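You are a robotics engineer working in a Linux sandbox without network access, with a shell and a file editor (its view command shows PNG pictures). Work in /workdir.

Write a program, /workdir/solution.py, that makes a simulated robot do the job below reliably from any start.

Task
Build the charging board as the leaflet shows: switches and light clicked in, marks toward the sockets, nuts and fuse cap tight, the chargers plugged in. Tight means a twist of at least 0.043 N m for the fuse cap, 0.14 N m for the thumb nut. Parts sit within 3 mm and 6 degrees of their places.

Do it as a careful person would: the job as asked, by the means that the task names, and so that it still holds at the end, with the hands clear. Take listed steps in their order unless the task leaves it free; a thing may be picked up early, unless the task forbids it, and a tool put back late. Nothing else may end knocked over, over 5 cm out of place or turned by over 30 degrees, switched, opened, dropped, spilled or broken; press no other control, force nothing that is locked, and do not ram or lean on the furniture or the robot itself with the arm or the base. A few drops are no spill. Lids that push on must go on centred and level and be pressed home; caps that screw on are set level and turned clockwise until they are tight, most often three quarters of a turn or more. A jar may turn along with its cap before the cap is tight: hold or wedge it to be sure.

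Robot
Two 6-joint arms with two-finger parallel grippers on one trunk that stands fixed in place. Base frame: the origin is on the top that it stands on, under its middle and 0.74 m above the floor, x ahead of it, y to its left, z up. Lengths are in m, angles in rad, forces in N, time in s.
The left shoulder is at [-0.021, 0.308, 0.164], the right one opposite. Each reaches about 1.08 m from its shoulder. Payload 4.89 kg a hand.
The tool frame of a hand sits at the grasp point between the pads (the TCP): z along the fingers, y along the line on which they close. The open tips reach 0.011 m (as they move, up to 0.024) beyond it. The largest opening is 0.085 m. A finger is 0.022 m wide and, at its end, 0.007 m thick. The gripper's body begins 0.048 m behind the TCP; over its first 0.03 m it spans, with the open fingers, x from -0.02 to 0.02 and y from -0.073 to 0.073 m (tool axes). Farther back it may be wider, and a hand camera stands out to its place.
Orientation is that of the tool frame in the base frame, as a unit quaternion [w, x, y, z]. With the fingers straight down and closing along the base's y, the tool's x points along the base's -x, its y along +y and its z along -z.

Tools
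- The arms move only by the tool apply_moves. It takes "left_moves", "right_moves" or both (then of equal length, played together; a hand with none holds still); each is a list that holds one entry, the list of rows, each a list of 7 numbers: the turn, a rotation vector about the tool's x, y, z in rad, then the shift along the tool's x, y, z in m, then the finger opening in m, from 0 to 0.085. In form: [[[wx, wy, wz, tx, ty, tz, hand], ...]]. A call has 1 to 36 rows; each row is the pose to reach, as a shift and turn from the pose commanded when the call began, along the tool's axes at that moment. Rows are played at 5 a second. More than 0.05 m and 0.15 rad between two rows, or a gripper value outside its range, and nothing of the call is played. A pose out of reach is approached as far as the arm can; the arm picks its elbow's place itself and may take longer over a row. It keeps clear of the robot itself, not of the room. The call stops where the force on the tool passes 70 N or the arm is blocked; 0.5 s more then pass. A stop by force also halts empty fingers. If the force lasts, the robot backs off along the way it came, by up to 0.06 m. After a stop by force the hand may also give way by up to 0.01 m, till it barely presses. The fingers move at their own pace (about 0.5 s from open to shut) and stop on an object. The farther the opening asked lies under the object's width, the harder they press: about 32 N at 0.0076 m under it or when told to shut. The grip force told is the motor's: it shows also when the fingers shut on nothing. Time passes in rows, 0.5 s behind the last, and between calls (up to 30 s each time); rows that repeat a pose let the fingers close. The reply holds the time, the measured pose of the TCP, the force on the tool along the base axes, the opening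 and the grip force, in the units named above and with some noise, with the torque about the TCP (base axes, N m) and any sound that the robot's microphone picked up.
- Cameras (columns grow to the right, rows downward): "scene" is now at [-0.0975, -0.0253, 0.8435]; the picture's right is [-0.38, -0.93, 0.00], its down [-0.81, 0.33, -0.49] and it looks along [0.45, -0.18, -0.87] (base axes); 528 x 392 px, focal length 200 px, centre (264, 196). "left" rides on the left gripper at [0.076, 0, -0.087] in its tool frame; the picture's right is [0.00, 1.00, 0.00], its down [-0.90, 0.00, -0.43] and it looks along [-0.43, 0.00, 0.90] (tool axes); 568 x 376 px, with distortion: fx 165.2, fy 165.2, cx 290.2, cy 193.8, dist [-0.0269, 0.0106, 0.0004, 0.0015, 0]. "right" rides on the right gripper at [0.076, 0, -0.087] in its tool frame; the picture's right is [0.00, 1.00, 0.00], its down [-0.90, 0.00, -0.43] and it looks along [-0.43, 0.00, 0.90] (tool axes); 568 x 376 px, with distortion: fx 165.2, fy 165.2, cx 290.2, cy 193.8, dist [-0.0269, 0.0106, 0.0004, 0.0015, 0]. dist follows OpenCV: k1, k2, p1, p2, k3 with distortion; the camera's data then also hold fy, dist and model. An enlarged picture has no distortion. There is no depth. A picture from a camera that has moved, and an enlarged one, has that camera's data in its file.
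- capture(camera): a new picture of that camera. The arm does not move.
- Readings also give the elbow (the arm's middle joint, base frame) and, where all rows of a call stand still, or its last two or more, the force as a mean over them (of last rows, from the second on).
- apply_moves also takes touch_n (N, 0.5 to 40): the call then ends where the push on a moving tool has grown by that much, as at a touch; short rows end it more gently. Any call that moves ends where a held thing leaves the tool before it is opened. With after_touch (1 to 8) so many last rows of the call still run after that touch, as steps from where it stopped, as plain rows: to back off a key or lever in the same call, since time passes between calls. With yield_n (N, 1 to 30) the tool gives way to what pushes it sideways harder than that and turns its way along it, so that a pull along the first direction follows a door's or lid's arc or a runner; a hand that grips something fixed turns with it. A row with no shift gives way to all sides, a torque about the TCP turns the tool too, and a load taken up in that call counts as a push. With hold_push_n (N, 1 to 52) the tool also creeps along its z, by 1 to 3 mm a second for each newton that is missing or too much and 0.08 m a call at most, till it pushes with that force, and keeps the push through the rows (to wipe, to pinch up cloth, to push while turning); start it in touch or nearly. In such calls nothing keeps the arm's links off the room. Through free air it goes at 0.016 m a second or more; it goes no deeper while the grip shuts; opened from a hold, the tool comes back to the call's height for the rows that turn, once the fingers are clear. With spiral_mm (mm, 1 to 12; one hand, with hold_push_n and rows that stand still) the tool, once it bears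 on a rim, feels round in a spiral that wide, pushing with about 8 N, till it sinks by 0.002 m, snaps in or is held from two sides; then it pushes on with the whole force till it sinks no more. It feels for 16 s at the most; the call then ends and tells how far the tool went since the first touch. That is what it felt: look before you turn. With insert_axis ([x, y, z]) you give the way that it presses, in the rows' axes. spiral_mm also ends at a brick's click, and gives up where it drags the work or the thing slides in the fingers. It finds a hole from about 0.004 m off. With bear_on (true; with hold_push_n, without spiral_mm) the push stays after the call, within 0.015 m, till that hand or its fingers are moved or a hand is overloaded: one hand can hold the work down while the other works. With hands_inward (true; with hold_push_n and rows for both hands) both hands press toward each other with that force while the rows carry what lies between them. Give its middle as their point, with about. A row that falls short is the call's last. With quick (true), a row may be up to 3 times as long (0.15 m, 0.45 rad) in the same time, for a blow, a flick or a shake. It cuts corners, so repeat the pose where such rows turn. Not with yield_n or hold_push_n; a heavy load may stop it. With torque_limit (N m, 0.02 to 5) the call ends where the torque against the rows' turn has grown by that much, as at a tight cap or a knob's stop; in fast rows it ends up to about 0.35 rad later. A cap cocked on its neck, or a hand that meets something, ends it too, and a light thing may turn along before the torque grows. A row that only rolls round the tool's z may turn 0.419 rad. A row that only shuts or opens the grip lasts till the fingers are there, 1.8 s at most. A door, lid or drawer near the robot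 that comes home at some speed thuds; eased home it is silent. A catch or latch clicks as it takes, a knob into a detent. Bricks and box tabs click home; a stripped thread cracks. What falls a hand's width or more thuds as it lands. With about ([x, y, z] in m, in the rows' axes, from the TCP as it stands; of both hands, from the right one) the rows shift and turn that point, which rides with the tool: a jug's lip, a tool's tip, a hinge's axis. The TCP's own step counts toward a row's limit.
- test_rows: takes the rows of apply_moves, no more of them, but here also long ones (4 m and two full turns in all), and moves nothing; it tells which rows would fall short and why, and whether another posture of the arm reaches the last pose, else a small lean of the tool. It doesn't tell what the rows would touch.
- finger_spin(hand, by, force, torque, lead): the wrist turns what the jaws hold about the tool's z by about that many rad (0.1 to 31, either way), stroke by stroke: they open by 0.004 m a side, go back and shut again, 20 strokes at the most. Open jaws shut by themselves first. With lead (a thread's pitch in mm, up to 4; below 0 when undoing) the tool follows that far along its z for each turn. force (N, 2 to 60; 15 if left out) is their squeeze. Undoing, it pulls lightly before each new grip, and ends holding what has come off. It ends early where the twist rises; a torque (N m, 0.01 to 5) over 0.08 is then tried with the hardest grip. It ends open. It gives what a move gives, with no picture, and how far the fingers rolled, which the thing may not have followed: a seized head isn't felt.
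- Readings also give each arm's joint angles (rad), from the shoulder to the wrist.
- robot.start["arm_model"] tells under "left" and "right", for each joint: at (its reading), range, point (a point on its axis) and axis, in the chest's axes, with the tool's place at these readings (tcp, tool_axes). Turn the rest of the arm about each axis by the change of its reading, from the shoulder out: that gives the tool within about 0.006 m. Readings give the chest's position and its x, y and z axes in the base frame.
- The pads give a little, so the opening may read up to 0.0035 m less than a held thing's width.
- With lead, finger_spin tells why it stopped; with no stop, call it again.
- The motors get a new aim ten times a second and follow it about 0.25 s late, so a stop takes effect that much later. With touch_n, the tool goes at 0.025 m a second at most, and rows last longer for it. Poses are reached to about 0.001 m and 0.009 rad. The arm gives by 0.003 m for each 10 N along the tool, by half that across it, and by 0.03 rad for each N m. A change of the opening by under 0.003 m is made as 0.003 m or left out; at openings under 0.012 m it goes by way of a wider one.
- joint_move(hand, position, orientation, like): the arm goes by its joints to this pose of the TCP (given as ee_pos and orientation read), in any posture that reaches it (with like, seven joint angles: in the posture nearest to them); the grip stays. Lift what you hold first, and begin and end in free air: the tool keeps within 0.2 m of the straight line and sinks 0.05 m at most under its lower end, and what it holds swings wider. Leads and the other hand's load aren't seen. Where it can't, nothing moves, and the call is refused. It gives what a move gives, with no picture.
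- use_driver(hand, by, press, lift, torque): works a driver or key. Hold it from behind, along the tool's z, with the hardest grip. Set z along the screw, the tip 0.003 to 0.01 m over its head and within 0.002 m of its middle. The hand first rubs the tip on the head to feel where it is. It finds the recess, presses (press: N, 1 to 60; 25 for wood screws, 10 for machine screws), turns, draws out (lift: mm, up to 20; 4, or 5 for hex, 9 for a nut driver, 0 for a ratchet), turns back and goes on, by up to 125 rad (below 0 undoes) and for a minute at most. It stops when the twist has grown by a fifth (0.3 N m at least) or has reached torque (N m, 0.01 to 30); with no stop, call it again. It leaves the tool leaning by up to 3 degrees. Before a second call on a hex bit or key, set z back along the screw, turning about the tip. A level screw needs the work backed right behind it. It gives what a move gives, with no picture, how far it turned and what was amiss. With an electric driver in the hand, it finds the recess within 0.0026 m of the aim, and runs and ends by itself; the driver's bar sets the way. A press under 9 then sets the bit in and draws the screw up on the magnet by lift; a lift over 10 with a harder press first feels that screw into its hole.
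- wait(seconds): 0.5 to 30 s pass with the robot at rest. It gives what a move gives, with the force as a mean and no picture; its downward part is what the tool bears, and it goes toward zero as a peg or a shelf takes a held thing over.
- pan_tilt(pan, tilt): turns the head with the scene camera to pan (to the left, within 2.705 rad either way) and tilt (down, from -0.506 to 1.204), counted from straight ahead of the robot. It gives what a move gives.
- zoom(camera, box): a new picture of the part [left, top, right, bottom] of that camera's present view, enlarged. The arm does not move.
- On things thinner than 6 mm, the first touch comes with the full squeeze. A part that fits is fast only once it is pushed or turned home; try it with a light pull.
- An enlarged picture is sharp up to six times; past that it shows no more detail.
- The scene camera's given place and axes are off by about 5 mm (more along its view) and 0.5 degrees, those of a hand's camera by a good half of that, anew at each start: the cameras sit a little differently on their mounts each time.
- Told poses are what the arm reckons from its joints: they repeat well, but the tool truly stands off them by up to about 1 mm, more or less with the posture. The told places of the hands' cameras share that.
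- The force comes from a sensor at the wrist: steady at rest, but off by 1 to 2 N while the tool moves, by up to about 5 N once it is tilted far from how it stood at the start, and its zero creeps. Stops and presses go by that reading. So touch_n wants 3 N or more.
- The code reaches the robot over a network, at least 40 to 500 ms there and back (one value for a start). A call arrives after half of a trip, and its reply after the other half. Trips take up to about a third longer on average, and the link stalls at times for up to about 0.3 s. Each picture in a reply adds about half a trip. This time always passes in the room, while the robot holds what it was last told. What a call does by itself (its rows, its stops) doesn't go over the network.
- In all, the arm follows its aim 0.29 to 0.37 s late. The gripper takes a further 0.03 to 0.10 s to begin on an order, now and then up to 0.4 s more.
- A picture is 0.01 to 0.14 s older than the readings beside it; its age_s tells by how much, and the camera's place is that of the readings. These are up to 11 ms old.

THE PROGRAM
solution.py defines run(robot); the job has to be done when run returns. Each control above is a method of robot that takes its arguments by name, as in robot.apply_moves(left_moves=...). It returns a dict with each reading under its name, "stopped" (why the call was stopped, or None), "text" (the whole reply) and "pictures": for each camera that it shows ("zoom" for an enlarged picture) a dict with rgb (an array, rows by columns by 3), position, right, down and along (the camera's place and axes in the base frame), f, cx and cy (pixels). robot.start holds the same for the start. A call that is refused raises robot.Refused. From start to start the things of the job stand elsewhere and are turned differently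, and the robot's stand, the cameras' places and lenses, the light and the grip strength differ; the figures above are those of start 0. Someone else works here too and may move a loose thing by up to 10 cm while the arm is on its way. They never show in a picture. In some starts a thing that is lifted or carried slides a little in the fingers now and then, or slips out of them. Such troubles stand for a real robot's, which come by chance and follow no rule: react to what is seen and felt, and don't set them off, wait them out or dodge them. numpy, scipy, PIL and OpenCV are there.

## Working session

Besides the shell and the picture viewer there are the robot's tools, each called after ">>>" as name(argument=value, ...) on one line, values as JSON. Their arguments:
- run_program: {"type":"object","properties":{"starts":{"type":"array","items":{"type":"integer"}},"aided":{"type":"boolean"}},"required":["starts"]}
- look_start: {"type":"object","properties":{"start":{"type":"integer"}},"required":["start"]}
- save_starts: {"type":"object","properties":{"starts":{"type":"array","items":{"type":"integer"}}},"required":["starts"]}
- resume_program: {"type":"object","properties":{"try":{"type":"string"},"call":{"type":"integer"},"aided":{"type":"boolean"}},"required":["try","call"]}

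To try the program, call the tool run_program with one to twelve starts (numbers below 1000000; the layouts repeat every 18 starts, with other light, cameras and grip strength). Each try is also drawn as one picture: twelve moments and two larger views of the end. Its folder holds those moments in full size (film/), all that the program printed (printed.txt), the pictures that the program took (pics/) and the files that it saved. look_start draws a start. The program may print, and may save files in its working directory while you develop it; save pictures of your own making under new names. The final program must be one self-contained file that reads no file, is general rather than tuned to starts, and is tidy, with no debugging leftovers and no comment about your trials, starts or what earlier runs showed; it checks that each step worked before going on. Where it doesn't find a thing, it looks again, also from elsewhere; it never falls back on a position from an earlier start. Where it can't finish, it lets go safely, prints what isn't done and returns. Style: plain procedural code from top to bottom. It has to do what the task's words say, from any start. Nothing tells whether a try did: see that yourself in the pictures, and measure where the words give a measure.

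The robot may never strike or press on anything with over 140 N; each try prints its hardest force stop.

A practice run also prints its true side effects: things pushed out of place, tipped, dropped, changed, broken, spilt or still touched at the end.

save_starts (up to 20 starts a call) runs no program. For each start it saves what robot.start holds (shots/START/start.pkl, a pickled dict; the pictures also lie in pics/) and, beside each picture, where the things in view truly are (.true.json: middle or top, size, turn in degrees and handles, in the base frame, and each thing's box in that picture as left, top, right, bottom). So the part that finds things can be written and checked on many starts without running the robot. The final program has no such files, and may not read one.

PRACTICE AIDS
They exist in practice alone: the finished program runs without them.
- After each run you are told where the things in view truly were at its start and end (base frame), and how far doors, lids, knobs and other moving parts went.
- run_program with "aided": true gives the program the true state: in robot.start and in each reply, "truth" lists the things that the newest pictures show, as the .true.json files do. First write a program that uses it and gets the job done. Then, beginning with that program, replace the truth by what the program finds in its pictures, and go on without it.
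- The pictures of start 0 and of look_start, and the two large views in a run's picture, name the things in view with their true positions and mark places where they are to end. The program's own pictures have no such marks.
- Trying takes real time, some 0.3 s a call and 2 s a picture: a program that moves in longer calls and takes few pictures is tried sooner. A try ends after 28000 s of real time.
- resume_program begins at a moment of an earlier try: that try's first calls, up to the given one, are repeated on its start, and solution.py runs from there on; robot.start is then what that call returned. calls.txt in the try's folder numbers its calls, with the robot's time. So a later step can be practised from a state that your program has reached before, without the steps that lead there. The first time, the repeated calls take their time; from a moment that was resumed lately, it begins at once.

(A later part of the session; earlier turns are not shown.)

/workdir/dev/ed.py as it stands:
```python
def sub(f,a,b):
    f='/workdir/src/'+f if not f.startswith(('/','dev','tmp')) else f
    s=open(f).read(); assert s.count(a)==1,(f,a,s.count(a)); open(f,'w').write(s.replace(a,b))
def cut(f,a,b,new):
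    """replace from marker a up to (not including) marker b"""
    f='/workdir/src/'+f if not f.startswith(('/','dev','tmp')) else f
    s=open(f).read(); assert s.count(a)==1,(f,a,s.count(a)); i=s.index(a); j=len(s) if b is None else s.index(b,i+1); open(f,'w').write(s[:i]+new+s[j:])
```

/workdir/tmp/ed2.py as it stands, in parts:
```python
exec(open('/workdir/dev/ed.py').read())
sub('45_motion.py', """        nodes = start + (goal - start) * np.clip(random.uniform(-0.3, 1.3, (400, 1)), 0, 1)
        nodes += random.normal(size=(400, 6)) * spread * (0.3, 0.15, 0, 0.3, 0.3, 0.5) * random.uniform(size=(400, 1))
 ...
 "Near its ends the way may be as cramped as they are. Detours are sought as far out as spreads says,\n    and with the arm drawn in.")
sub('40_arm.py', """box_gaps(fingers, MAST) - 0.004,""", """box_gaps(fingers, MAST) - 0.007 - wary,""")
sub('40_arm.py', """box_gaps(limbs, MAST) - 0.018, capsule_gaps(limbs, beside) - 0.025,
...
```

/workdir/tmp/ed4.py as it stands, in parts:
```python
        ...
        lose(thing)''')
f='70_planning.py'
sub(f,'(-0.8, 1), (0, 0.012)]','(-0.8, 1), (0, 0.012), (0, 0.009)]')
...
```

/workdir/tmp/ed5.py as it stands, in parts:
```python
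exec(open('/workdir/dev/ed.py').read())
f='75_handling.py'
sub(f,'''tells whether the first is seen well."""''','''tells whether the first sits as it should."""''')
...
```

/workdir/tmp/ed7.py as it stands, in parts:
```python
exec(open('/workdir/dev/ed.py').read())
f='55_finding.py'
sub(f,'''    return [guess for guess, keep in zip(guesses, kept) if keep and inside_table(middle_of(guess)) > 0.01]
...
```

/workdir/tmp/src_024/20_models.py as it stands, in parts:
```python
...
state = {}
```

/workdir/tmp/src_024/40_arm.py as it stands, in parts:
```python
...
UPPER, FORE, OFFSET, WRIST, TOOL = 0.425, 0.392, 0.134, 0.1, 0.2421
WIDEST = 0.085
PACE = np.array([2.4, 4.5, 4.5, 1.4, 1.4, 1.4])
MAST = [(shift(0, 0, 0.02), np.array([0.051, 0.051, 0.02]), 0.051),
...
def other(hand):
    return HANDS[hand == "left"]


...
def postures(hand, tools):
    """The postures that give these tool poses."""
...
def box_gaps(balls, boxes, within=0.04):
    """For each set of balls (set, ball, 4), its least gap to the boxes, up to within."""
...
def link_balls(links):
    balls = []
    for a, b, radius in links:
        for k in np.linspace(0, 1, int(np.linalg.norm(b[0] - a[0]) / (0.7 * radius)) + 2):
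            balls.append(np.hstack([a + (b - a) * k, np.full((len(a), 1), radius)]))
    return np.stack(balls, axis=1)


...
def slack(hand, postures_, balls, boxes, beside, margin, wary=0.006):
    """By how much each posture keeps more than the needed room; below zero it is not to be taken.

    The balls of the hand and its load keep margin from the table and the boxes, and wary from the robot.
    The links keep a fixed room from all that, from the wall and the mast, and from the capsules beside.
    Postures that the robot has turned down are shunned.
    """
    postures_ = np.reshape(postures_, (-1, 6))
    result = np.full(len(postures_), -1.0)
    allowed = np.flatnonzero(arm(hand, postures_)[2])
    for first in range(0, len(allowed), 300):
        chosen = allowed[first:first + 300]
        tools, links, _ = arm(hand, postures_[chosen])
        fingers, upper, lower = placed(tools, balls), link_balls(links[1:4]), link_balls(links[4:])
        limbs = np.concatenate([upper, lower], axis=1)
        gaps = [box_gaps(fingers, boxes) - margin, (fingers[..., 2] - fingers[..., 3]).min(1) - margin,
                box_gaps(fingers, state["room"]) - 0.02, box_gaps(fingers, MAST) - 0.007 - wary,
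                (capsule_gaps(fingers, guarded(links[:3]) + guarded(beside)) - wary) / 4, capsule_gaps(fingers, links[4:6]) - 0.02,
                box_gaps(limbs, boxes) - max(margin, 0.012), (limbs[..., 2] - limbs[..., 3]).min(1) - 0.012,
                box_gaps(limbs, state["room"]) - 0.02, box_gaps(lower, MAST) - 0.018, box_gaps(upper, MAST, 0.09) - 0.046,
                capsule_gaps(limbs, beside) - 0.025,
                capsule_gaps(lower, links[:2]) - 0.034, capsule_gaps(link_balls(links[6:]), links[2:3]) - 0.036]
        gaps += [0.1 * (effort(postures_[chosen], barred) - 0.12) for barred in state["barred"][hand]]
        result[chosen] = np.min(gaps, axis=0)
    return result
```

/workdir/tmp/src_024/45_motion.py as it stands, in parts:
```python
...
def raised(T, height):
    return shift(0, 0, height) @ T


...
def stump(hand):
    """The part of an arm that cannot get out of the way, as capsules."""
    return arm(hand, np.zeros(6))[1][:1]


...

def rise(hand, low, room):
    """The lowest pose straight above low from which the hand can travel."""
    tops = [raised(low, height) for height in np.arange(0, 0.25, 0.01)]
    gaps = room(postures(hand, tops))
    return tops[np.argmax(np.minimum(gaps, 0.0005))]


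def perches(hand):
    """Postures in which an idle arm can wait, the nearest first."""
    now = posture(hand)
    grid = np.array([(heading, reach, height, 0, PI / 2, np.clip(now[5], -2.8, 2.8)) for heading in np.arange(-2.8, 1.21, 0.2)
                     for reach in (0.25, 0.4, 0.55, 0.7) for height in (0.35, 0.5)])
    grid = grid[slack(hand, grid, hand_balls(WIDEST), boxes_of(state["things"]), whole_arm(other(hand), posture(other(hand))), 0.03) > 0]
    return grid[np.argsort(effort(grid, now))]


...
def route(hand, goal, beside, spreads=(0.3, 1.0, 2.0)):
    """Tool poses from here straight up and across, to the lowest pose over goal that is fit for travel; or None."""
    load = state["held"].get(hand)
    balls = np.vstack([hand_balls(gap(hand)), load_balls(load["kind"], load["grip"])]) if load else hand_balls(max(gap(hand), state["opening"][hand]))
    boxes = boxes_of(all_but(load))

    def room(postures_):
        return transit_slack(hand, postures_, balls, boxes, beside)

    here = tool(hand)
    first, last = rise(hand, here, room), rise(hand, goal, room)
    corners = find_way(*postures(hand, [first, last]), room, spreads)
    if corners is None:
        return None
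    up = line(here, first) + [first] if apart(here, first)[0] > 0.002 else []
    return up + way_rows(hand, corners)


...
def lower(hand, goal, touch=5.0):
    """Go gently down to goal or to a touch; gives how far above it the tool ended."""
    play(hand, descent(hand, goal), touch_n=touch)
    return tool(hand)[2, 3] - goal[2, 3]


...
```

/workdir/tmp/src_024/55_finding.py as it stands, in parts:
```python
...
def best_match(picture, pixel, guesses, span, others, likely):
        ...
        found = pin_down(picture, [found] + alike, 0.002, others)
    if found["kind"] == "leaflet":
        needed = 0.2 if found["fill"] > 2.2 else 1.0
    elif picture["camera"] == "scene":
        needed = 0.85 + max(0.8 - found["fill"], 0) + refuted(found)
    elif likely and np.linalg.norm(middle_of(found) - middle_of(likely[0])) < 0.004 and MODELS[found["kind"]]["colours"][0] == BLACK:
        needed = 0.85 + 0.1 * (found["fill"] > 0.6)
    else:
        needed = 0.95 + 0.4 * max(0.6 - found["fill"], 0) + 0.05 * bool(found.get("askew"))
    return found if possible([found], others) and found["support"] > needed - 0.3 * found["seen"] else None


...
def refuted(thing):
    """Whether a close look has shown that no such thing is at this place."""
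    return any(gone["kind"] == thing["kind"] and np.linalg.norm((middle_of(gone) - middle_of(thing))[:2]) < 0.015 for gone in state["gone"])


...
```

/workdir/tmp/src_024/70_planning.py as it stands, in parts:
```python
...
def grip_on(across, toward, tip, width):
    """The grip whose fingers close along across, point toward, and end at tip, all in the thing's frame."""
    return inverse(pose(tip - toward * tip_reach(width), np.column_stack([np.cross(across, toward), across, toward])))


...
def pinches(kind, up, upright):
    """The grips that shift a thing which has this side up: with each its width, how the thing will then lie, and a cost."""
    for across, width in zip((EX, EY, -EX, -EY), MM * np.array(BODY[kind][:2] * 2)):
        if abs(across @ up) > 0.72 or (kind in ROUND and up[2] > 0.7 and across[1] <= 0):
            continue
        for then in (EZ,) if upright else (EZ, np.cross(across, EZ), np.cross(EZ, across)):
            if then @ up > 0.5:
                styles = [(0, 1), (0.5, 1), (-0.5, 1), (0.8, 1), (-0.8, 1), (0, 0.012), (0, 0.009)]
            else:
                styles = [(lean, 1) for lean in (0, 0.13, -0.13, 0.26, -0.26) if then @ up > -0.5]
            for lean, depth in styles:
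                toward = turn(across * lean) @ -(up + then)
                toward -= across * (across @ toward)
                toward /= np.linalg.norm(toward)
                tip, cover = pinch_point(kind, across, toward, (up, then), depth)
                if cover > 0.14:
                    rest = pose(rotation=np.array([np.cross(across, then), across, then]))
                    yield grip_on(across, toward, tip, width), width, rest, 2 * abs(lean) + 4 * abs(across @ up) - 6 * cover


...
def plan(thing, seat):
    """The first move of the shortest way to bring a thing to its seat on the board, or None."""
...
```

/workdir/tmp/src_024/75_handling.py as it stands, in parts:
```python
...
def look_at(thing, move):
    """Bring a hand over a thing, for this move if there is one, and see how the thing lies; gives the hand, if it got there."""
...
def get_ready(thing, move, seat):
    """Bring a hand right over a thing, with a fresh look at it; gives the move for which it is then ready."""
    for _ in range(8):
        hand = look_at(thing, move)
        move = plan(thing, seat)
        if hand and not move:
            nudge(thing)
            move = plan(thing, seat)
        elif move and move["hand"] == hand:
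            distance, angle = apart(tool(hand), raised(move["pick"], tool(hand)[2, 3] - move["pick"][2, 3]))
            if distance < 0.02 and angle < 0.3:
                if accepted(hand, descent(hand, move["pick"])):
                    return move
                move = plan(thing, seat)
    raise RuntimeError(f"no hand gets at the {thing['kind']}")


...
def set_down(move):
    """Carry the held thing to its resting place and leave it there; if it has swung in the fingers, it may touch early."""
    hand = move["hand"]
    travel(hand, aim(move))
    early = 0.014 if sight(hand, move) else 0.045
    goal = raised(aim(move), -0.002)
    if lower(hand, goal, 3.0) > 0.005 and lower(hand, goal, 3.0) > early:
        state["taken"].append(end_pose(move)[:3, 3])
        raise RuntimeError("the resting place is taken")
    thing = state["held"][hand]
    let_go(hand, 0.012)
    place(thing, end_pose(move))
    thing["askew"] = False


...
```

```bash
cd /workdir; export OMP_NUM_THREADS=1 OPENBLAS_NUM_THREADS=1; cat > tmp/ed8.py <<'E'
exec(open('/workdir/dev/ed.py').read())
f='40_arm.py'
sub(f,'''    The links keep a fixed room from all that, from the wall and the mast, and from the capsules beside.
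''','''    The links keep a fixed room from all that (most at the bulky end of the forearm), from the wall and the mast,
    and from the capsules beside.
''')
sub(f,'''        limbs = np.concatenate([upper, lower], axis=1)
''','''        limbs = np.concatenate([upper, lower], axis=1)
        bulk = link_balls([(a, b, radius + extra) for (a, b, radius), extra in zip(links[1:], BULK)])
''')
sub(f,'''                box_gaps(limbs, boxes) - max(margin, 0.012), (limbs[..., 2] - limbs[..., 3]).min(1) - 0.012,
                box_gaps(limbs, state["room"]) - 0.02, box_gaps(lower''','''                box_gaps(bulk, boxes) - max(margin, 0.012), (bulk[..., 2] - bulk[..., 3]).min(1) - 0.012,
                box_gaps(bulk, state["room"]) - 0.012, box_gaps(lower''')
sub(f,'''WIDEST = 0.085
''','''BULK = (0.008, 0.02, 0.012, 0.033, 0.018, 0.01, 0.008)
WIDEST = 0.085
''')
f='45_motion.py'
cut(f,'def rise(hand, low, room):','def perches(','''def rise(hand, low, balls, room):
    """The lowest pose straight above low from which the hand can travel, but no higher than it keeps clear of the robot."""
    tops = [raised(low, height) for height in np.arange(0, 0.25, 0.01)]
    own = slack(hand, postures(hand, tops), balls, [], stump(other(hand)), -1.0)
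    free = np.minimum.accumulate(own) > min(own[0], 0) - 0.003
    return tops[np.argmax(np.minimum(room(postures(hand, tops)), 0.0005)[free])]


''')
sub(f,'rise(hand, here, room), rise(hand, goal, room)','rise(hand, here, balls, room), rise(hand, goal, balls, room)')
f='70_planning.py'
sub(f,'''                    yield grip_on(across, toward, tip, width), width, rest, 2 * abs(lean) + 4 * abs(across @ up) - 6 * cover
''','''                    cost = 2 * abs(lean) + 4 * abs(across @ up) - (30 if kind == "thumb nut" else 6) * cover
                    yield grip_on(across, toward, tip, width), width, rest, cost
''')
f='75_handling.py'
sub(f,'''    for _ in range(8):
        hand = look_at(thing, move)
        move = plan(thing, seat)
        if hand and not move:''','''    for looks in range(10):
        hand = look_at(thing, move)
        move = plan(thing, seat)
        if hand and (not move or looks == 6):''')
sub(f,'''    if lower(hand, goal, 3.0) > 0.005 and lower(hand, goal, 3.0) > early:
''','''    if lower(hand, goal, 3.0) > 0.005 and ("blocked" in state["reply"]["text"] or lower(hand, goal, 3.0) > early):
''')
f='55_finding.py'
sub(f,'''+ 0.05 * bool(found.get("askew"))
''','''+ bool(found.get("askew")) * (0.05 + 0.15 * (not likely and refuted(found)))
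''')
E
python tmp/ed8.py; cat tmp/dry.py; grep -n "blocked" runs/024_start63/log.txt | head -3
```

```text
exec(open('/workdir/dev/off.py').read())
import os
cv2.setNumThreads(1)
V=os.environ.get('V')
class Fake:
    class Refused(Exception): pass
    def __init__(s): s.T=dict(state['tool']); s.o=dict(state['opening']); s.w=0; s.rows=0
    def reply(s):
        r={'text':'snap','stopped':None}
        for h in HANDS:
            x,y,z,w=Rotation.from_matrix(s.T[h][:3,:3]).as_quat(); r.update({h+'_ee_pos':s.T[h][:3,3],h+'_orientation':[w,x,y,z],h+'_opening':s.o[h]})
        return r
    def apply_moves(s,**k):
        for h in HANDS:
            if h+'_moves' in k:
                row=np.array(k[h+'_moves'][0][-1]); s.T[h]=s.T[h]@pose(row[3:6],turn(row[:3])); s.o[h]=row[6] or s.w; s.rows+=len(k[h+'_moves'][0])+3
        return s.reply()
    def test_rows(s,**k): return s.reply()
    def finger_spin(s,**k): return dict(s.reply(),stopped='x',text='rose to the torque fingers rolled: 40.0')
inspect=lambda h,t:True
sight=lambda h,m:True
take=lambda *a:None
fit=lambda *a,**k:None
def standing_proud(h,t,seat): place(t,board()['T']@seat); return 0
support=lambda *a:1
survey=lambda:None
_print=print
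def print(*a,**k):
    if ' at (' not in str(a[0]): _print(*a,**k)
def adjust_camera(h): state['adjusted'].append(h)
def search(kind): return bool(loose(kind))
_plan=plan
def plan(thing,seat):
    t=time.process_time(); key=(id(thing),thing['T'].tobytes(),seat.tobytes(),len(state['barred']['left']),len(state['barred']['right']),thing.get('tries'))
    if key not in memo:
        m=memo[key]=_plan(thing,seat); dt=time.process_time()-t; T['plan']+=dt
        if V or not m or dt>8: print('   plan',thing['kind'],middle_of(thing).round(3),'%.1fs'%dt,m and (m["hand"], "FINAL" if m["final"] else end_pose(m)[:3, 3].round(3).tolist(), "tilt %.0f" % np.degrees(np.arccos(-m["pick"][2, 2].clip(-1, 1))), "up then %.0f" % end_pose(m)[2, 2], "w %.0f o %.0f cost %.1f" % (m["width"] * 1e3, m["opening"] * 1e3, m["cost"])),flush=True)
    m=memo[key]
    if m: state['robot'].w=m['width']
    return m
_travel=travel
def travel(h,g,*a):
    t=time.process_time()
    try: _travel(h,g,*a)
    finally:
        dt=time.process_time()-t; T['travel']+=dt
        if dt>6: print('   travel',h,g[:3,3].round(3),'%.1fs'%dt,flush=True)
_fw=find_way
def find_way(a,b,room,sp):
    t=time.process_time(); r=_fw(a,b,room,sp); dt=time.process_time()-t
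    if dt>2 or (r is None and len(sp)>2):
        print('     way',a.round(2),b.round(2),(room(np.array([a,b]))*1e3).round(1),r and len(r),'%.1fs'%dt,'L',posture('left').round(2),'R',posture('right').round(2),flush=True)
        if dt>5 and os.environ.get('STOP'): pickle.dump(dict(state={k:v for k,v in state.items() if k!='robot'},a=a,b=b),open('tmp/st/way.pkl','wb')); sys.exit()
    return r
_take_up=take_up
def take_up(thing,m):
    _take_up(thing,m); T['picks']+=1; T[m['hand']]+=1
_nudge=nudge
def nudge(thing):
    t=time.process_time(); a=middle_of(thing)
    try: _nudge(thing)
    except RuntimeError:
        pickle.dump(dict(state={k:v for k,v in state.items() if k!='robot'},thing=thing),open(f'tmp/st/fail_{n}_{thing["kind"].replace(" ","")}.pkl','wb')); raise EOFError('no plan')
    print('   nudge',thing['kind'],a.round(3),middle_of(thing).round(3),'%.1fs'%(time.process_time()-t),flush=True)
for n in map(int,sys.argv[1:]):
    state.clear(); state.update(pickle.load(open(f'tmp/st/{n}.pkl','rb'))); state.update(cruise=CRUISE,lost=[],taken=[],gone=[],busy=None,barred={h:[] for h in HANDS},adjusted=[]); state['fuse in stand']=True
    for t in of_kind('fuse cap'): t['T']=shift(*t['T'][:2,3],0)
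    for h in HANDS:
        if posture(h)[0]>1.3: state['tool'][h]=arm(h,np.array([0.0,0.4,0.4,0,PI/2,0]))[0][0]
    state['robot']=Fake(); memo={}; T=dict(plan=0,travel=0,picks=0,left=0,right=0); print('layout',n,flush=True)
    for step in STEPS:
        try: ok=do_step(*step)
        except EOFError as e: ok=False; print('  ',e)
        if not ok:
            print('   FAILED',step,flush=True)
            for t in loose(step[0])[:1]: t['T']=board()['T']@shift(*MM*np.array(step[1])); t['on']=board()
    print('  done',{k:round(v) for k,v in T.items()},'rows s',state['robot'].rows/5,flush=True)
```

```bash
cd /workdir && ls && wc -l src/*.py && cat build.sh && ls runs | tail -20 && ls tmp | head -100
```

```text
__pycache__
build.sh
dev
pics
runs
shots
solution.py
src
start0
tmp
    65 src/10_poses.py
   144 src/20_models.py
   207 src/40_arm.py
   279 src/45_motion.py
   285 src/50_vision.py
   341 src/55_finding.py
   132 src/60_survey.py
   180 src/65_looking.py
   206 src/70_planning.py
   167 src/75_handling.py
   109 src/80_fitting.py
    74 src/90_run.py
  2189 total
#!/bin/bash
# build.sh            -> final solution.py ; build.sh dev/a.py dev/b.py -> dev build with these appended
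cd /workdir; cat src/*.py "$@" > solution.py; python -m py_compile solution.py && wc -l solution.py
020_start0
020_start1
020_start2
020_start3
021_start38
021_start47
021_start48
021_start50
022_start0
022_start1
022_start2
022_start3
023_start47
023_start48
023_start49
023_start53
024_start54
024_start58
024_start62
024_start63
a.png
a.txt
a0.png
a1.png
a2.png
b.png
b.txt
b1.txt
b2.txt
base.pkl
c.png
d.png
d1.txt
d2.txt
da.txt
db.txt
dry.py
dry.txt
dry_a.txt
dry_b.txt
ed1.py
ed2.py
ed3.py
ed4.py
ed5.py
ed6.py
ed7.py
ed8.py
failed.txt
lg.sh
m.png
m.py
m0.png
m1.png
mont.py
o0.txt
o1.txt
o2.txt
o60.txt
off_024.py
off_old.py
old_14.jpg
old_14.pkl
old_6.jpg
old_6.pkl
old_7.jpg
old_7.pkl
ov
ovs.txt
p.py
p1.py
p2.py
p3.py
probe.pkl
probe2.pkl
ps.txt
s0.pkl
s11.pkl
s5.pkl
s7.pkl
s8.pkl
s9.pkl
src_018
src_019pre
src_020pre
src_024
src_bak1
src_bak2
st
t.py
t1.py
t10.py
t11.py
t12.py
t13.py
t14.py
t15.py
t16.py
t17.py
t18.py
t19.py
t2.py
t20.py
t21.py
t22.py
t23.py
t24.py
t25.py
t26.py
t27.py
t28.py
t3.py
t30.py
t30.txt
t31.py
t32.py
t33.py
t34.py
t35.py
t36.py
```

```bash
cd /workdir && cat src/10_poses.py src/20_models.py src/40_arm.py
```

```text
"""Build the charging board of the leaflet: sockets, switches, light, cover, nuts, fuse, cap and chargers.

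Things are found by matching small solid models to the pictures. A part that lies wrongly, or where
no upright grip reaches it, is first set down upright on a free spot (a charger in the wooden rack).
It is then taken from above, lined up with its place in the hand's own picture, and pushed or
screwed home. Poses are 4 x 4 matrices in the base frame.
"""
import re
from itertools import product

import cv2
import numpy as np
from scipy.sparse.csgraph import dijkstra
from scipy.spatial import ConvexHull
from scipy.spatial.transform import Rotation

PI = np.pi
EX, EY, EZ = np.eye(3)
MM = 0.001


# ---------------------------------------------------------------- poses

def turn(vector):
    """Rotation matrix of a rotation vector."""
    return cv2.Rodrigues(np.asarray(vector, float))[0]


def turn_vector(matrix):
    return Rotation.from_matrix(matrix[:3, :3]).as_rotvec()


def pose(place=(0, 0, 0), rotation=None):
    T = np.eye(4)
    T[:3, 3] = place
    if rotation is not None:
        T[:3, :3] = rotation
    return T


def shift(x, y, z):
    return pose((x, y, z))


def spin(axis, angle):
    return pose(rotation=turn(axis * angle))


def inverse(T):
    return pose(-T[:3, :3].T @ T[:3, 3], T[:3, :3].T)


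def carry(T, points):
    return np.asarray(points) @ T[:3, :3].T + T[:3, 3]


def nudged(T, change):
    """T shifted by change[:3] and turned about its own origin by change[3:], in the outer axes."""
    return pose(T[:3, 3] + change[:3], turn(change[3:]) @ T[:3, :3])


def apart(A, B):
    """Distance and angle between two poses."""
    cosine = (np.trace(A[:3, :3].T @ B[:3, :3]) - 1) / 2
    return np.linalg.norm(A[:3, 3] - B[:3, 3]), np.arccos(np.clip(cosine, -1, 1))


# ---------------------------------------------------------------- shapes of the things (mm)

# Colours, and how dark and how light each may look beside the table (natural logarithm).
GREY, WHITE, BLACK, GLOSS, SHADE, WINDOW, BRASS, DULL, RED, ORANGE, BROWN, WALL, WOOD, GROOVE, STEEL = range(15)
PALETTE = np.array([(85, 90, 93), (184, 185, 182), (29, 29, 30), (40, 40, 41), (93, 92, 83), (57, 59, 62), (127, 97, 47), (51, 39, 17),
                    (147, 42, 37), (161, 89, 32), (90, 59, 42), (52, 32, 21), (137, 108, 71), (74, 57, 38), (127, 127, 121)], np.float32)
DARKEST = np.array([-0.08, 0.5, -2.5, -2.5, -0.5, -0.7, -1.2, -1.5, -0.6, -0.4, -0.6, -1.5, -0.6, -1.0, -0.2], np.float32)
LIGHTEST = np.array([0.06, 0.95, -0.5, 0.15, 0.35, 0.0, 0.45, -0.3, -0.1, 0.15, -0.1, -0.3, 0.35, -0.1, 0.9], np.float32)
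FILM = 0.02
FEET, BASE_TOP, FACE_TOP, COVER_TOP, RACK_TOP, STAND_TOP = 0.002, 0.036, 0.048, 0.008, 0.03, 0.013
COLUMNS = (-60, 0, 60, 120)
STUDS = ((-159, 4), (159, -4))
HOLDER = (-115, 33)


def block(x, y, width, depth, z0, z1, corner=0.0, edge=0.0):
    """Corner points of a box, with its upright edges (corner) or all its edges (edge) rounded."""
    radius = max(corner, edge)
    arc = np.linspace(0, PI / 2, 5 if radius > 1.5 else 3 if radius else 1)
    points = []
    for lean in arc if edge else [0.0]:
        r = radius - edge * (1 - np.cos(lean))
        inset = edge * (1 - np.sin(lean))
        for sx, sy, z in ((sx, sy, z) for sx in (-1, 1) for sy in (-1, 1) for z in (z0 + inset, z1 - inset)):
            points += [(x + sx * (width / 2 - radius + r * np.cos(a)), y + sy * (depth / 2 - radius + r * np.sin(a)), z)
                       for a in arc]
    return np.array(points) * MM


def drum(x, y, *rings):
    """Points of an upright body of revolution; each ring is (diameter, height)."""
    angles = np.arange(24) * PI / 12
    return np.array([(x + d / 2 * np.cos(a), y + d / 2 * np.sin(a), z) for d, z in rings for a in angles]) * MM


def patch(x, y, width, depth, z):
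    return block(x, y, width, depth, z, z + FILM)


def spot(x, y, diameter, z):
    return drum(x, y, (diameter, z), (diameter, z + FILM))


def slanted(points):
    """Tips what lies above a switch's frame to the slope of its rocker."""
    return points - np.outer((points[:, 2] > 31 * MM) * points[:, 1] * 0.097, EZ)


def shape(solids, spacing=1.5):
    """A model made of convex solids (points, colour): their faces, and samples along their edges."""
    model = {"planes": [], "colours": [], "points": [], "bounds": [], "boxes": []}
    samples = []
    for points, colour in solids:
        hull = ConvexHull(points)
        normals = hull.equations[:, :3]
        middle, half = (points.max(0) + points.min(0)) / 2, np.ptp(points, axis=0) / 2
        model["planes"].append(hull.equations[np.unique(hull.equations.round(5), axis=0, return_index=True)[1]])
        model["colours"].append(colour)
        model["points"].append(points[hull.vertices])
        model["bounds"].append((middle, np.linalg.norm(points - middle, axis=1).max()))
        if half.min() > 0.8 * MM and colour != WINDOW:
            circular = np.linalg.norm((points - middle)[:, :2], axis=1).max() < 1.01 * half[:2].min()
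            model["boxes"].append((pose(middle), half, half[0] if circular else 0.0))
        for i, neighbours in enumerate(hull.neighbors):
            for k, j in enumerate(neighbours):
                bend = normals[i] @ normals[j]
                if j < i or bend > 0.9999:
                    continue
                a, b = points[np.delete(hull.simplices[i], k)]
                length = np.linalg.norm(b - a)
                count = int(length / (spacing * MM) + 0.7)
                samples += [(*(a + (b - a) * (n + 0.5) / count), *((b - a) / length), *normals[i], *normals[j], bend < 0.75)
                            for n in range(count)]
    model["edges"] = np.array(samples)
    model["hull"] = np.vstack(model["points"])[ConvexHull(np.vstack(model["points"])).vertices]
    model["middle"] = (model["hull"].max(0) + model["hull"].min(0)) / 2
    model["radius"] = np.linalg.norm(model["hull"] - model["middle"], axis=1).max()
    return model


def openings(socket, extra, z0, z1):
    """The pockets of the base, or the windows of the cover."""
    holes = [block(x, 33, socket, socket, z0, z1) for x in COLUMNS]
    holes += [block(x, -37, 22 + extra, 38 + extra, z0, z1) for x in COLUMNS]
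    return holes + [block(-112, -37, 34 + extra, 38 + extra, z0, z1), drum(-157, -45, (13.9 + extra, z0), (13.9 + extra, z1))]


def switch_shape(width, rocker, mark):
    return shape([(block(0, 0, width, 38, 0, 18, edge=0.8), BLACK), (block(0, 0, width, 38, 18, 30, edge=0.8), WHITE),
                  (slanted(block(0, 0, width - 4.3, 29.8, 29, 32.6)), rocker),
                  (slanted(block(0, 9.7, 10.1, 5.6, 32.6, 32.7)), mark)], 1.0)


def charger_shape(colour, sheen):
    """A charger; the sheen on its rounded edges makes it look that much smaller."""
    pins = [block(0, 11.1, 3.8, 7.8, -22.2, 0), block(11.1, -11.1, 6, 3.8, -17.4, 0), block(-11.1, -11.1, 6, 3.8, -17.4, 0)]
    port = [(patch(0, -7.5, 13.6, 6.6, 34), STEEL), (patch(0, -7.5, 11.6, 4.6, 34 + FILM), BLACK)]
    return shape([(block(0, 0, 42 - sheen, 44 - sheen, sheen / 2, 34 - sheen / 2, edge=4), colour)] + port + [(pin, BRASS) for pin in pins], 1.0)


def leaflet_shape():
    lean = spin(EX, np.arctan2(262, 147))
    model = shape([(carry(lean, block(0, 150, 424, 300, -1, 0)), WHITE)], 5.0)
    model["boxes"] = [(lean @ shift(0, 0.15, -0.01), np.array([0.217, 0.157, 0.015]), 0.0),
                      (shift(0, 0.17, 0.13), np.array([0.217, 0.035, 0.13]), 0.0)]
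    return model


MODELS = {
    "base": shape([(block(0, 0, 350, 136, 2, 36, corner=6), WHITE), (drum(*HOLDER, (15.9, 36), (15.9, 49)), BLACK)]
                  + [(drum(x, y, (5.9, 36), (5.9, 53), (4, 54)), BRASS) for x, y in STUDS]
                  + [(hole, SHADE) for hole in openings(50.8, 0.8, 36, 36 + FILM)], 2.0),
    "cover": shape([(block(0, 0, 350, 136, 0, 8, corner=6), BROWN), (block(23.5, -4.5, 221, 12, 8, 21), BROWN),
                    (patch(23.5, -4.5, 220.7, 11.3, 21), WHITE)] + [(spot(x, y, 7.6, 8), BLACK) for x, y in STUDS]
                   + [(hole, WINDOW) for hole in openings(45.2, 1.2, 0, 8 + FILM) + [drum(*HOLDER, (17.4, 0), (17.4, 8 + FILM))]], 2.0),
    "leaflet": leaflet_shape(),
    "rack": shape([(block(0, y, 260, 10, 0, 30, edge=0.8), WOOD) for y in (-23, 23)]
                  + [(block(0, y, 259, 2 * FILM, 4.5, 29.4), GROOVE) for y in (-18, 18)] + [(block(0, 0, 260, 36, 0, 4.5), GROOVE)], 2.0),
    "stand": shape([(block(0, 0, 40, 40, 0, 13, corner=1.2), WOOD)], 1.0),
    "socket": shape([(block(0, 0, 50, 50, 0, 18, corner=3), BLACK), (block(0, 0, 44.1, 44.1, 18, 30, corner=2.5), WHITE),
                     (patch(0, 11.1, 4.7, 8.7, 30), BLACK), (patch(11.1, -11.1, 7, 4.7, 30), BLACK),
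                     (patch(-11.1, -11.1, 7, 4.7, 30), BLACK)], 1.0),
    "main switch": switch_shape(34, RED, WHITE),
    "small switch": switch_shape(22, WHITE, RED),
    "pilot light": shape([(drum(0, 0, (11.7, 0), (13.6, 1), (13.6, 23.8)), BLACK),
                          (drum(0, 0, (13.8, 23.8), (13.8, 31.8), (7.7, 34.9)), ORANGE)], 1.0),
    "thumb nut": shape([(drum(0, 0, (16, 0), (16, 6.5)), DULL), (drum(0, 0, (22, 6.5), (22, 17)), DULL),
                        (spot(0, 0, 21.9, 17), BRASS), (spot(0, 0, 7.7, 17 + FILM), DULL)], 1.0),
    "fuse": shape([(drum(0, 0, (5.5, 0), (5.5, 25)), STEEL)], 0.7),
    "fuse cap": shape([(drum(0, 0, (24, 0), (24, 16.8), (20, 19)), BLACK)], 1.0),
    "white charger": charger_shape(WHITE, 0),
    "black charger": charger_shape(BLACK, 0.8),
}
COUNTS = {"base": 1, "cover": 1, "leaflet": 1, "rack": 1, "stand": 1, "socket": 4, "main switch": 1, "small switch": 4,
          "pilot light": 1, "thumb nut": 2, "fuse": 1, "fuse cap": 1, "white charger": 2, "black charger": 2}
LARGE = ("leaflet", "cover", "base", "rack")
ROUND = ("pilot light", "thumb nut", "fuse", "fuse cap")
CHARGERS = ("white charger", "black charger")
FURNITURE = LARGE + ("stand",)
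LYING = CHARGERS + ("small switch", "pilot light")

state = {}


# ---------------------------------------------------------------- the arms and what they must keep clear of
# A posture is (heading, reach, height, pitch, bend, roll): the first joint, the TCP's place in the arm's plane,
# the wrist's pitch in that plane, and the last two joints. The left arm is the mirror image of the right one.

HANDS = ("left", "right")
MIRROR = {"left": np.array([1.0, -1, 1]), "right": np.ones(3)}
FOOT = np.array([0.06, -0.42, 0.0])
SHOULDER = FOOT + 0.164 * EZ
UPPER, FORE, OFFSET, WRIST, TOOL = 0.425, 0.392, 0.134, 0.1, 0.2421
BULK = (0.008, 0.02, 0.012, 0.033, 0.018, 0.01, 0.008)
WIDEST = 0.085
PACE = np.array([2.4, 4.5, 4.5, 1.4, 1.4, 1.4])
MAST = [(shift(0, 0, 0.02), np.array([0.051, 0.051, 0.02]), 0.051),
        (shift(0, 0, 0.06), np.array([0.045, 0.035, 0.03]), 0.02),
        (shift(-0.028, 0, 0.097), np.array([0.096, 0.026, 0.011]), 0.0),
        (shift(-0.087, 0, 0.45) @ spin(EY, -0.204), np.array([0.02, 0.02, 0.36]), 0.02),
        (shift(-0.14, 0, 0.85), np.array([0.1, 0.1, 0.08]), 0.1)]
MAST += [(pose(FOOT * MIRROR[hand] + 0.02 * EZ), np.array([0.077, 0.077, 0.02]), 0.077) for hand in HANDS]


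def other(hand):
    return HANDS[hand == "left"]


def tip_reach(opening):
    """How far the finger tips stand beyond the TCP."""
    return np.sqrt(0.0575 ** 2 - (opening / 2 - 0.0055) ** 2) - 0.033


def postures(hand, tools):
    """The postures that give these tool poses."""
    tools = np.reshape(tools, (-1, 4, 4))
    place, x, z = (tools[:, :3, k] * MIRROR[hand] for k in (3, 0, 2))
    wrist = place - TOOL * z - FOOT
    spread = np.maximum(np.hypot(wrist[:, 0], wrist[:, 1]), OFFSET)
    heading = (np.arctan2(wrist[:, 1], wrist[:, 0]) - np.arcsin(OFFSET / spread) + PI) % (2 * PI) - PI
    out = np.stack([np.cos(heading), np.sin(heading), 0 * heading], axis=1)
    pitch = np.arctan2(-np.sum(z * out, axis=1), -z[:, 2])
    bend = np.arccos(np.clip(np.sum(z * np.cross(EZ, out), axis=1), -1, 1))
    zero = np.outer(np.sin(pitch), EZ) - np.cos(pitch)[:, None] * out
    roll = np.arctan2(np.sum(x * np.cross(z, zero), axis=1), np.sum(x * zero, axis=1))
    return np.stack([heading, np.sum((place - FOOT) * out, axis=1), place[:, 2], pitch, bend, roll], axis=1)


def arm(hand, postures_):
    """For each posture: the tool's pose, the links as capsules (start, end, radius), and whether the joints allow it."""
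    heading, reach, height, pitch, bend, roll = np.reshape(postures_, (-1, 6)).T[:, :, None]
    out = np.cos(heading) * EX + np.sin(heading) * EY
    side = np.cross(EZ, out)
    ahead = np.cos(pitch) * out - np.sin(pitch) * EZ
    z = np.cos(bend) * side - np.sin(bend) * (np.sin(pitch) * out + np.cos(pitch) * EZ)
    x = -np.cos(roll) * ahead - np.sin(roll) * np.cross(z, ahead)
    place = FOOT + reach * out + (OFFSET + TOOL * np.cos(bend)) * side + height * EZ
    wrist = place - TOOL * z
    knee = wrist - WRIST * ahead - OFFSET * side
    far, high = np.sum((knee - SHOULDER) * out, axis=1, keepdims=True), (knee - SHOULDER)[:, 2:]
    fold = np.arccos(np.clip((far ** 2 + high ** 2 - UPPER ** 2 - FORE ** 2) / (2 * UPPER * FORE), -1, 1))
    lift = np.arctan2(far, high) - np.arctan2(FORE * np.sin(fold), UPPER + FORE * np.cos(fold))
    elbow = SHOULDER + UPPER * (np.sin(lift) * out + np.cos(lift) * EZ)
    joints = np.hstack([heading, lift, fold, lift + fold - pitch, bend, roll, far + WRIST * np.cos(pitch)])
    allowed = np.all((joints > (-2.92, -1.6, 0.25, -1.1, 0.35, -3.02, 0.07)) & (joints < (2.92, 1.9, 2.8, 4.7, 2.8, 3.02, 2)), axis=1)
    links = [(FOOT + 0 * out, SHOULDER + 0.02 * EZ + 0 * out, 0.064),
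             (SHOULDER + 0.04 * side, SHOULDER + 0.158 * side, 0.062),
             (SHOULDER + 0.138 * side, elbow + 0.138 * side, 0.052),
             (elbow + 0.02 * side, elbow + 0.15 * side, 0.062),
             (elbow + 0.007 * side, knee + 0.007 * side, 0.042),
             (knee - 0.013 * side, knee + 0.127 * side, 0.042),
             (wrist - 0.11 * ahead, wrist + 0.01 * ahead, 0.042),
             (wrist - 0.02 * z, wrist + 0.1 * z, 0.042)]
    mirror = MIRROR[hand]
    x, z = x * mirror, z * mirror
    tools = np.tile(np.eye(4), (len(x), 1, 1))
    tools[:, :3] = np.stack([x, np.cross(z, x), z, place * mirror], axis=2)
    return tools, [(a * mirror, b * mirror, radius) for a, b, radius in links], allowed


def effort(a, b):
    """About how many seconds an arm needs between postures."""
    return np.linalg.norm((a - b) * PACE, axis=-1)


def hand_balls(opening):
    """The gripper as balls (x, y, z, radius) in the tool frame."""
    tip, y = tip_reach(opening), opening / 2
    lever = np.array([0.057 + 0.1 * opening, -0.062 - 0.29 * opening])
    knuckle = np.array([y + 0.025, tip - 0.048])
    finger = [(x, y + 0.0035, tip - z, 0.0035) for x in (-0.0075, -0.0025, 0.0025, 0.0075) for z in (0.0035, 0.009, 0.016, 0.024, 0.032)]
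    finger += [(x, y + d, tip, 0.0) for x in (-0.011, 0.011) for d in (0, 0.007)]
    finger += [(x, y + 0.009, tip - z, 0.004) for x in (-0.004, 0.004) for z in (0.01, 0.018, 0.027)]
    finger += [(x, y + 0.01, tip - 0.044, 0.009) for x in (-0.009, 0.009)]
    finger += [(x, 0.5 * y + 0.011, 0.5 * tip - 0.061, 0.009) for x in (-0.012, 0.012)]
    finger += [(x, *(knuckle + (lever - knuckle) * k), 0.0085) for x in (-0.007, 0.007) for k in (0, 0.33, 0.67, 1)]
    finger += [(0, 0.012, -0.067, 0.02), (0, 0.024, -0.085, 0.021)]
    body = [(0, 0, -0.122, 0.041), (0.026, 0, -0.108, 0.013), (0.082, 0, -0.098, 0.021), (0.055, 0, -0.112, 0.012),
            (-0.041, 0, -0.095, 0.022), (-0.041, 0, -0.112, 0.022)]
    return np.vstack([finger, np.array(finger) * (1, -1, 1, 1), body])


def load_balls(kind, grip):
    """A held thing as balls in the tool frame; grip is its pose in that frame."""
    balls = []
    for frame, half, _ in MODELS[kind]["boxes"]:
        radius = min(half.min(), 0.004)
        step = 0.02 if kind in LARGE else 0.014
        axes = [np.linspace(radius - h, h - radius, int(2 * (h - radius) / step) + 2) for h in half]
        points = np.unique(np.stack(np.meshgrid(*axes), axis=-1).reshape(-1, 3), axis=0)
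        balls += [(*point, radius) for point in carry(grip @ frame, points)]
    return np.array(balls)


def boxes_of(things):
    """Boxes (frame, half size, corner radius) round these things."""
    return [(thing["T"] @ frame, half, corner) for thing in things for frame, half, corner in MODELS[thing["kind"]]["boxes"]]


def all_but(*skipped):
    return [thing for thing in state["things"] if not any(thing is o for o in skipped)]


def box_gaps(balls, boxes, within=0.04):
    """For each set of balls (set, ball, 4), its least gap to the boxes, up to within."""
    gaps = np.full(len(balls), within)
    if not len(boxes) or not len(balls):
        return gaps
    frames, halves = np.array([box[0] for box in boxes]), np.array([box[1] for box in boxes])
    extents = np.einsum("nij,nj->ni", np.abs(frames[:, :3, :3]), halves) + within
    lows, highs = frames[:, :3, 3] - extents, frames[:, :3, 3] + extents
    low, high = balls[..., :3] - balls[..., 3:], balls[..., :3] + balls[..., 3:]
    near = np.all((low.min(1)[:, None] < highs) & (high.max(1)[:, None] > lows), axis=2)
    for k in np.flatnonzero(near.any(0)):
        sets = np.flatnonzero(near[:, k])
        i, j = np.nonzero(low[sets, :, 2] < highs[k, 2])
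        chosen, corner = balls[sets[i], j], boxes[k][2]
        q = np.abs((chosen[:, :3] - frames[k, :3, 3]) @ frames[k, :3, :3]) - halves[k] + (corner, corner, 0)
        flat = np.hypot(np.maximum(q[:, 0], 0), np.maximum(q[:, 1], 0)) + np.minimum(q[:, :2].max(1), 0) - corner
        gap = np.hypot(np.maximum(flat, 0), np.maximum(q[:, 2], 0)) + np.minimum(np.maximum(flat, q[:, 2]), 0)
        np.minimum.at(gaps, sets[i], gap - chosen[:, 3])
    return gaps


def capsule_gaps(balls, capsules):
    """For each set of balls, its least gap to the capsules (one for all sets, or one for each)."""
    gaps = np.full(max([len(balls)] + [len(a) for a, _, _ in capsules]), np.inf)
    for a, b, radius in capsules:
        axis, offset = (b - a)[:, None], balls[..., :3] - a[:, None]
        along = np.clip(np.sum(offset * axis, axis=2) / np.sum(axis * axis, axis=2), 0, 1)
        gaps = np.minimum(gaps, (np.linalg.norm(offset - along[..., None] * axis, axis=2) - balls[..., 3]).min(1) - radius)
    return gaps


def placed(tools, balls):
    """Balls of the tool frame, for each tool pose."""
    points = np.einsum("nij,kj->nki", tools[:, :3, :3], balls[:, :3]) + tools[:, None, :3, 3]
    return np.concatenate([points, np.broadcast_to(balls[None, :, 3:], (*points.shape[:2], 1))], axis=2)


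def link_balls(links):
    balls = []
    for a, b, radius in links:
        for k in np.linspace(0, 1, int(np.linalg.norm(b[0] - a[0]) / (0.7 * radius)) + 2):
            balls.append(np.hstack([a + (b - a) * k, np.full((len(a), 1), radius)]))
    return np.stack(balls, axis=1)


def whole_arm(hand, postures_):
    """An arm with its empty hand, as capsules."""
    tools, links, _ = arm(hand, postures_)
    ends = [((0, 0, -0.1), (0, 0, -0.03), 0.045), ((0, -0.05, -0.06), (0, 0.05, -0.06), 0.045),
            ((0, -0.04, -0.005), (0, 0.04, -0.005), 0.03), ((-0.04, 0, -0.1), (0.08, 0, -0.1), 0.028)]
    return links + [(tools[:, :3] @ (*a, 1), tools[:, :3] @ (*b, 1), radius) for a, b, radius in ends]


def guarded(links):
    """An arm's capsules as wide as the robot reckons them when a hand comes near; it takes the foot for a ball."""
    middle, more = links[0][0] + 0.054 * EZ, (0.018, 0.012, 0.036) + (0.021,) * 9
    return [(middle, middle + MM * EZ, 0.1)] + [(a, b, radius + extra) for (a, b, radius), extra in zip(links, more)]


def slack(hand, postures_, balls, boxes, beside, margin, wary=0.006):
    """By how much each posture keeps more than the needed room; below zero it is not to be taken.

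    The balls of the hand and its load keep margin from the table and the boxes, and wary from the robot.
    The links keep a fixed room from all that (most at the bulky end of the forearm), from the wall and the mast,
    and from the capsules beside.
    Postures that the robot has turned down are shunned.
    """
    postures_ = np.reshape(postures_, (-1, 6))
    result = np.full(len(postures_), -1.0)
    allowed = np.flatnonzero(arm(hand, postures_)[2])
    for first in range(0, len(allowed), 300):
        chosen = allowed[first:first + 300]
        tools, links, _ = arm(hand, postures_[chosen])
        fingers, upper, lower = placed(tools, balls), link_balls(links[1:4]), link_balls(links[4:])
        limbs = np.concatenate([upper, lower], axis=1)
        bulk = link_balls([(a, b, radius + extra) for (a, b, radius), extra in zip(links[1:], BULK)])
        gaps = [box_gaps(fingers, boxes) - margin, (fingers[..., 2] - fingers[..., 3]).min(1) - margin,
                box_gaps(fingers, state["room"]) - 0.02, box_gaps(fingers, MAST) - 0.007 - wary,
                (capsule_gaps(fingers, guarded(links[:3]) + guarded(beside)) - wary) / 4, capsule_gaps(fingers, links[4:6]) - 0.02,
                box_gaps(bulk, boxes) - max(margin, 0.012), (bulk[..., 2] - bulk[..., 3]).min(1) - 0.012,
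                box_gaps(bulk, state["room"]) - 0.012, box_gaps(lower, MAST) - 0.018, box_gaps(upper, MAST, 0.09) - 0.046,
                capsule_gaps(limbs, beside) - 0.025,
                capsule_gaps(lower, links[:2]) - 0.034, capsule_gaps(link_balls(links[6:]), links[2:3]) - 0.036]
        gaps += [0.1 * (effort(postures_[chosen], barred) - 0.12) for barred in state["barred"][hand]]
        result[chosen] = np.min(gaps, axis=0)
    return result
```

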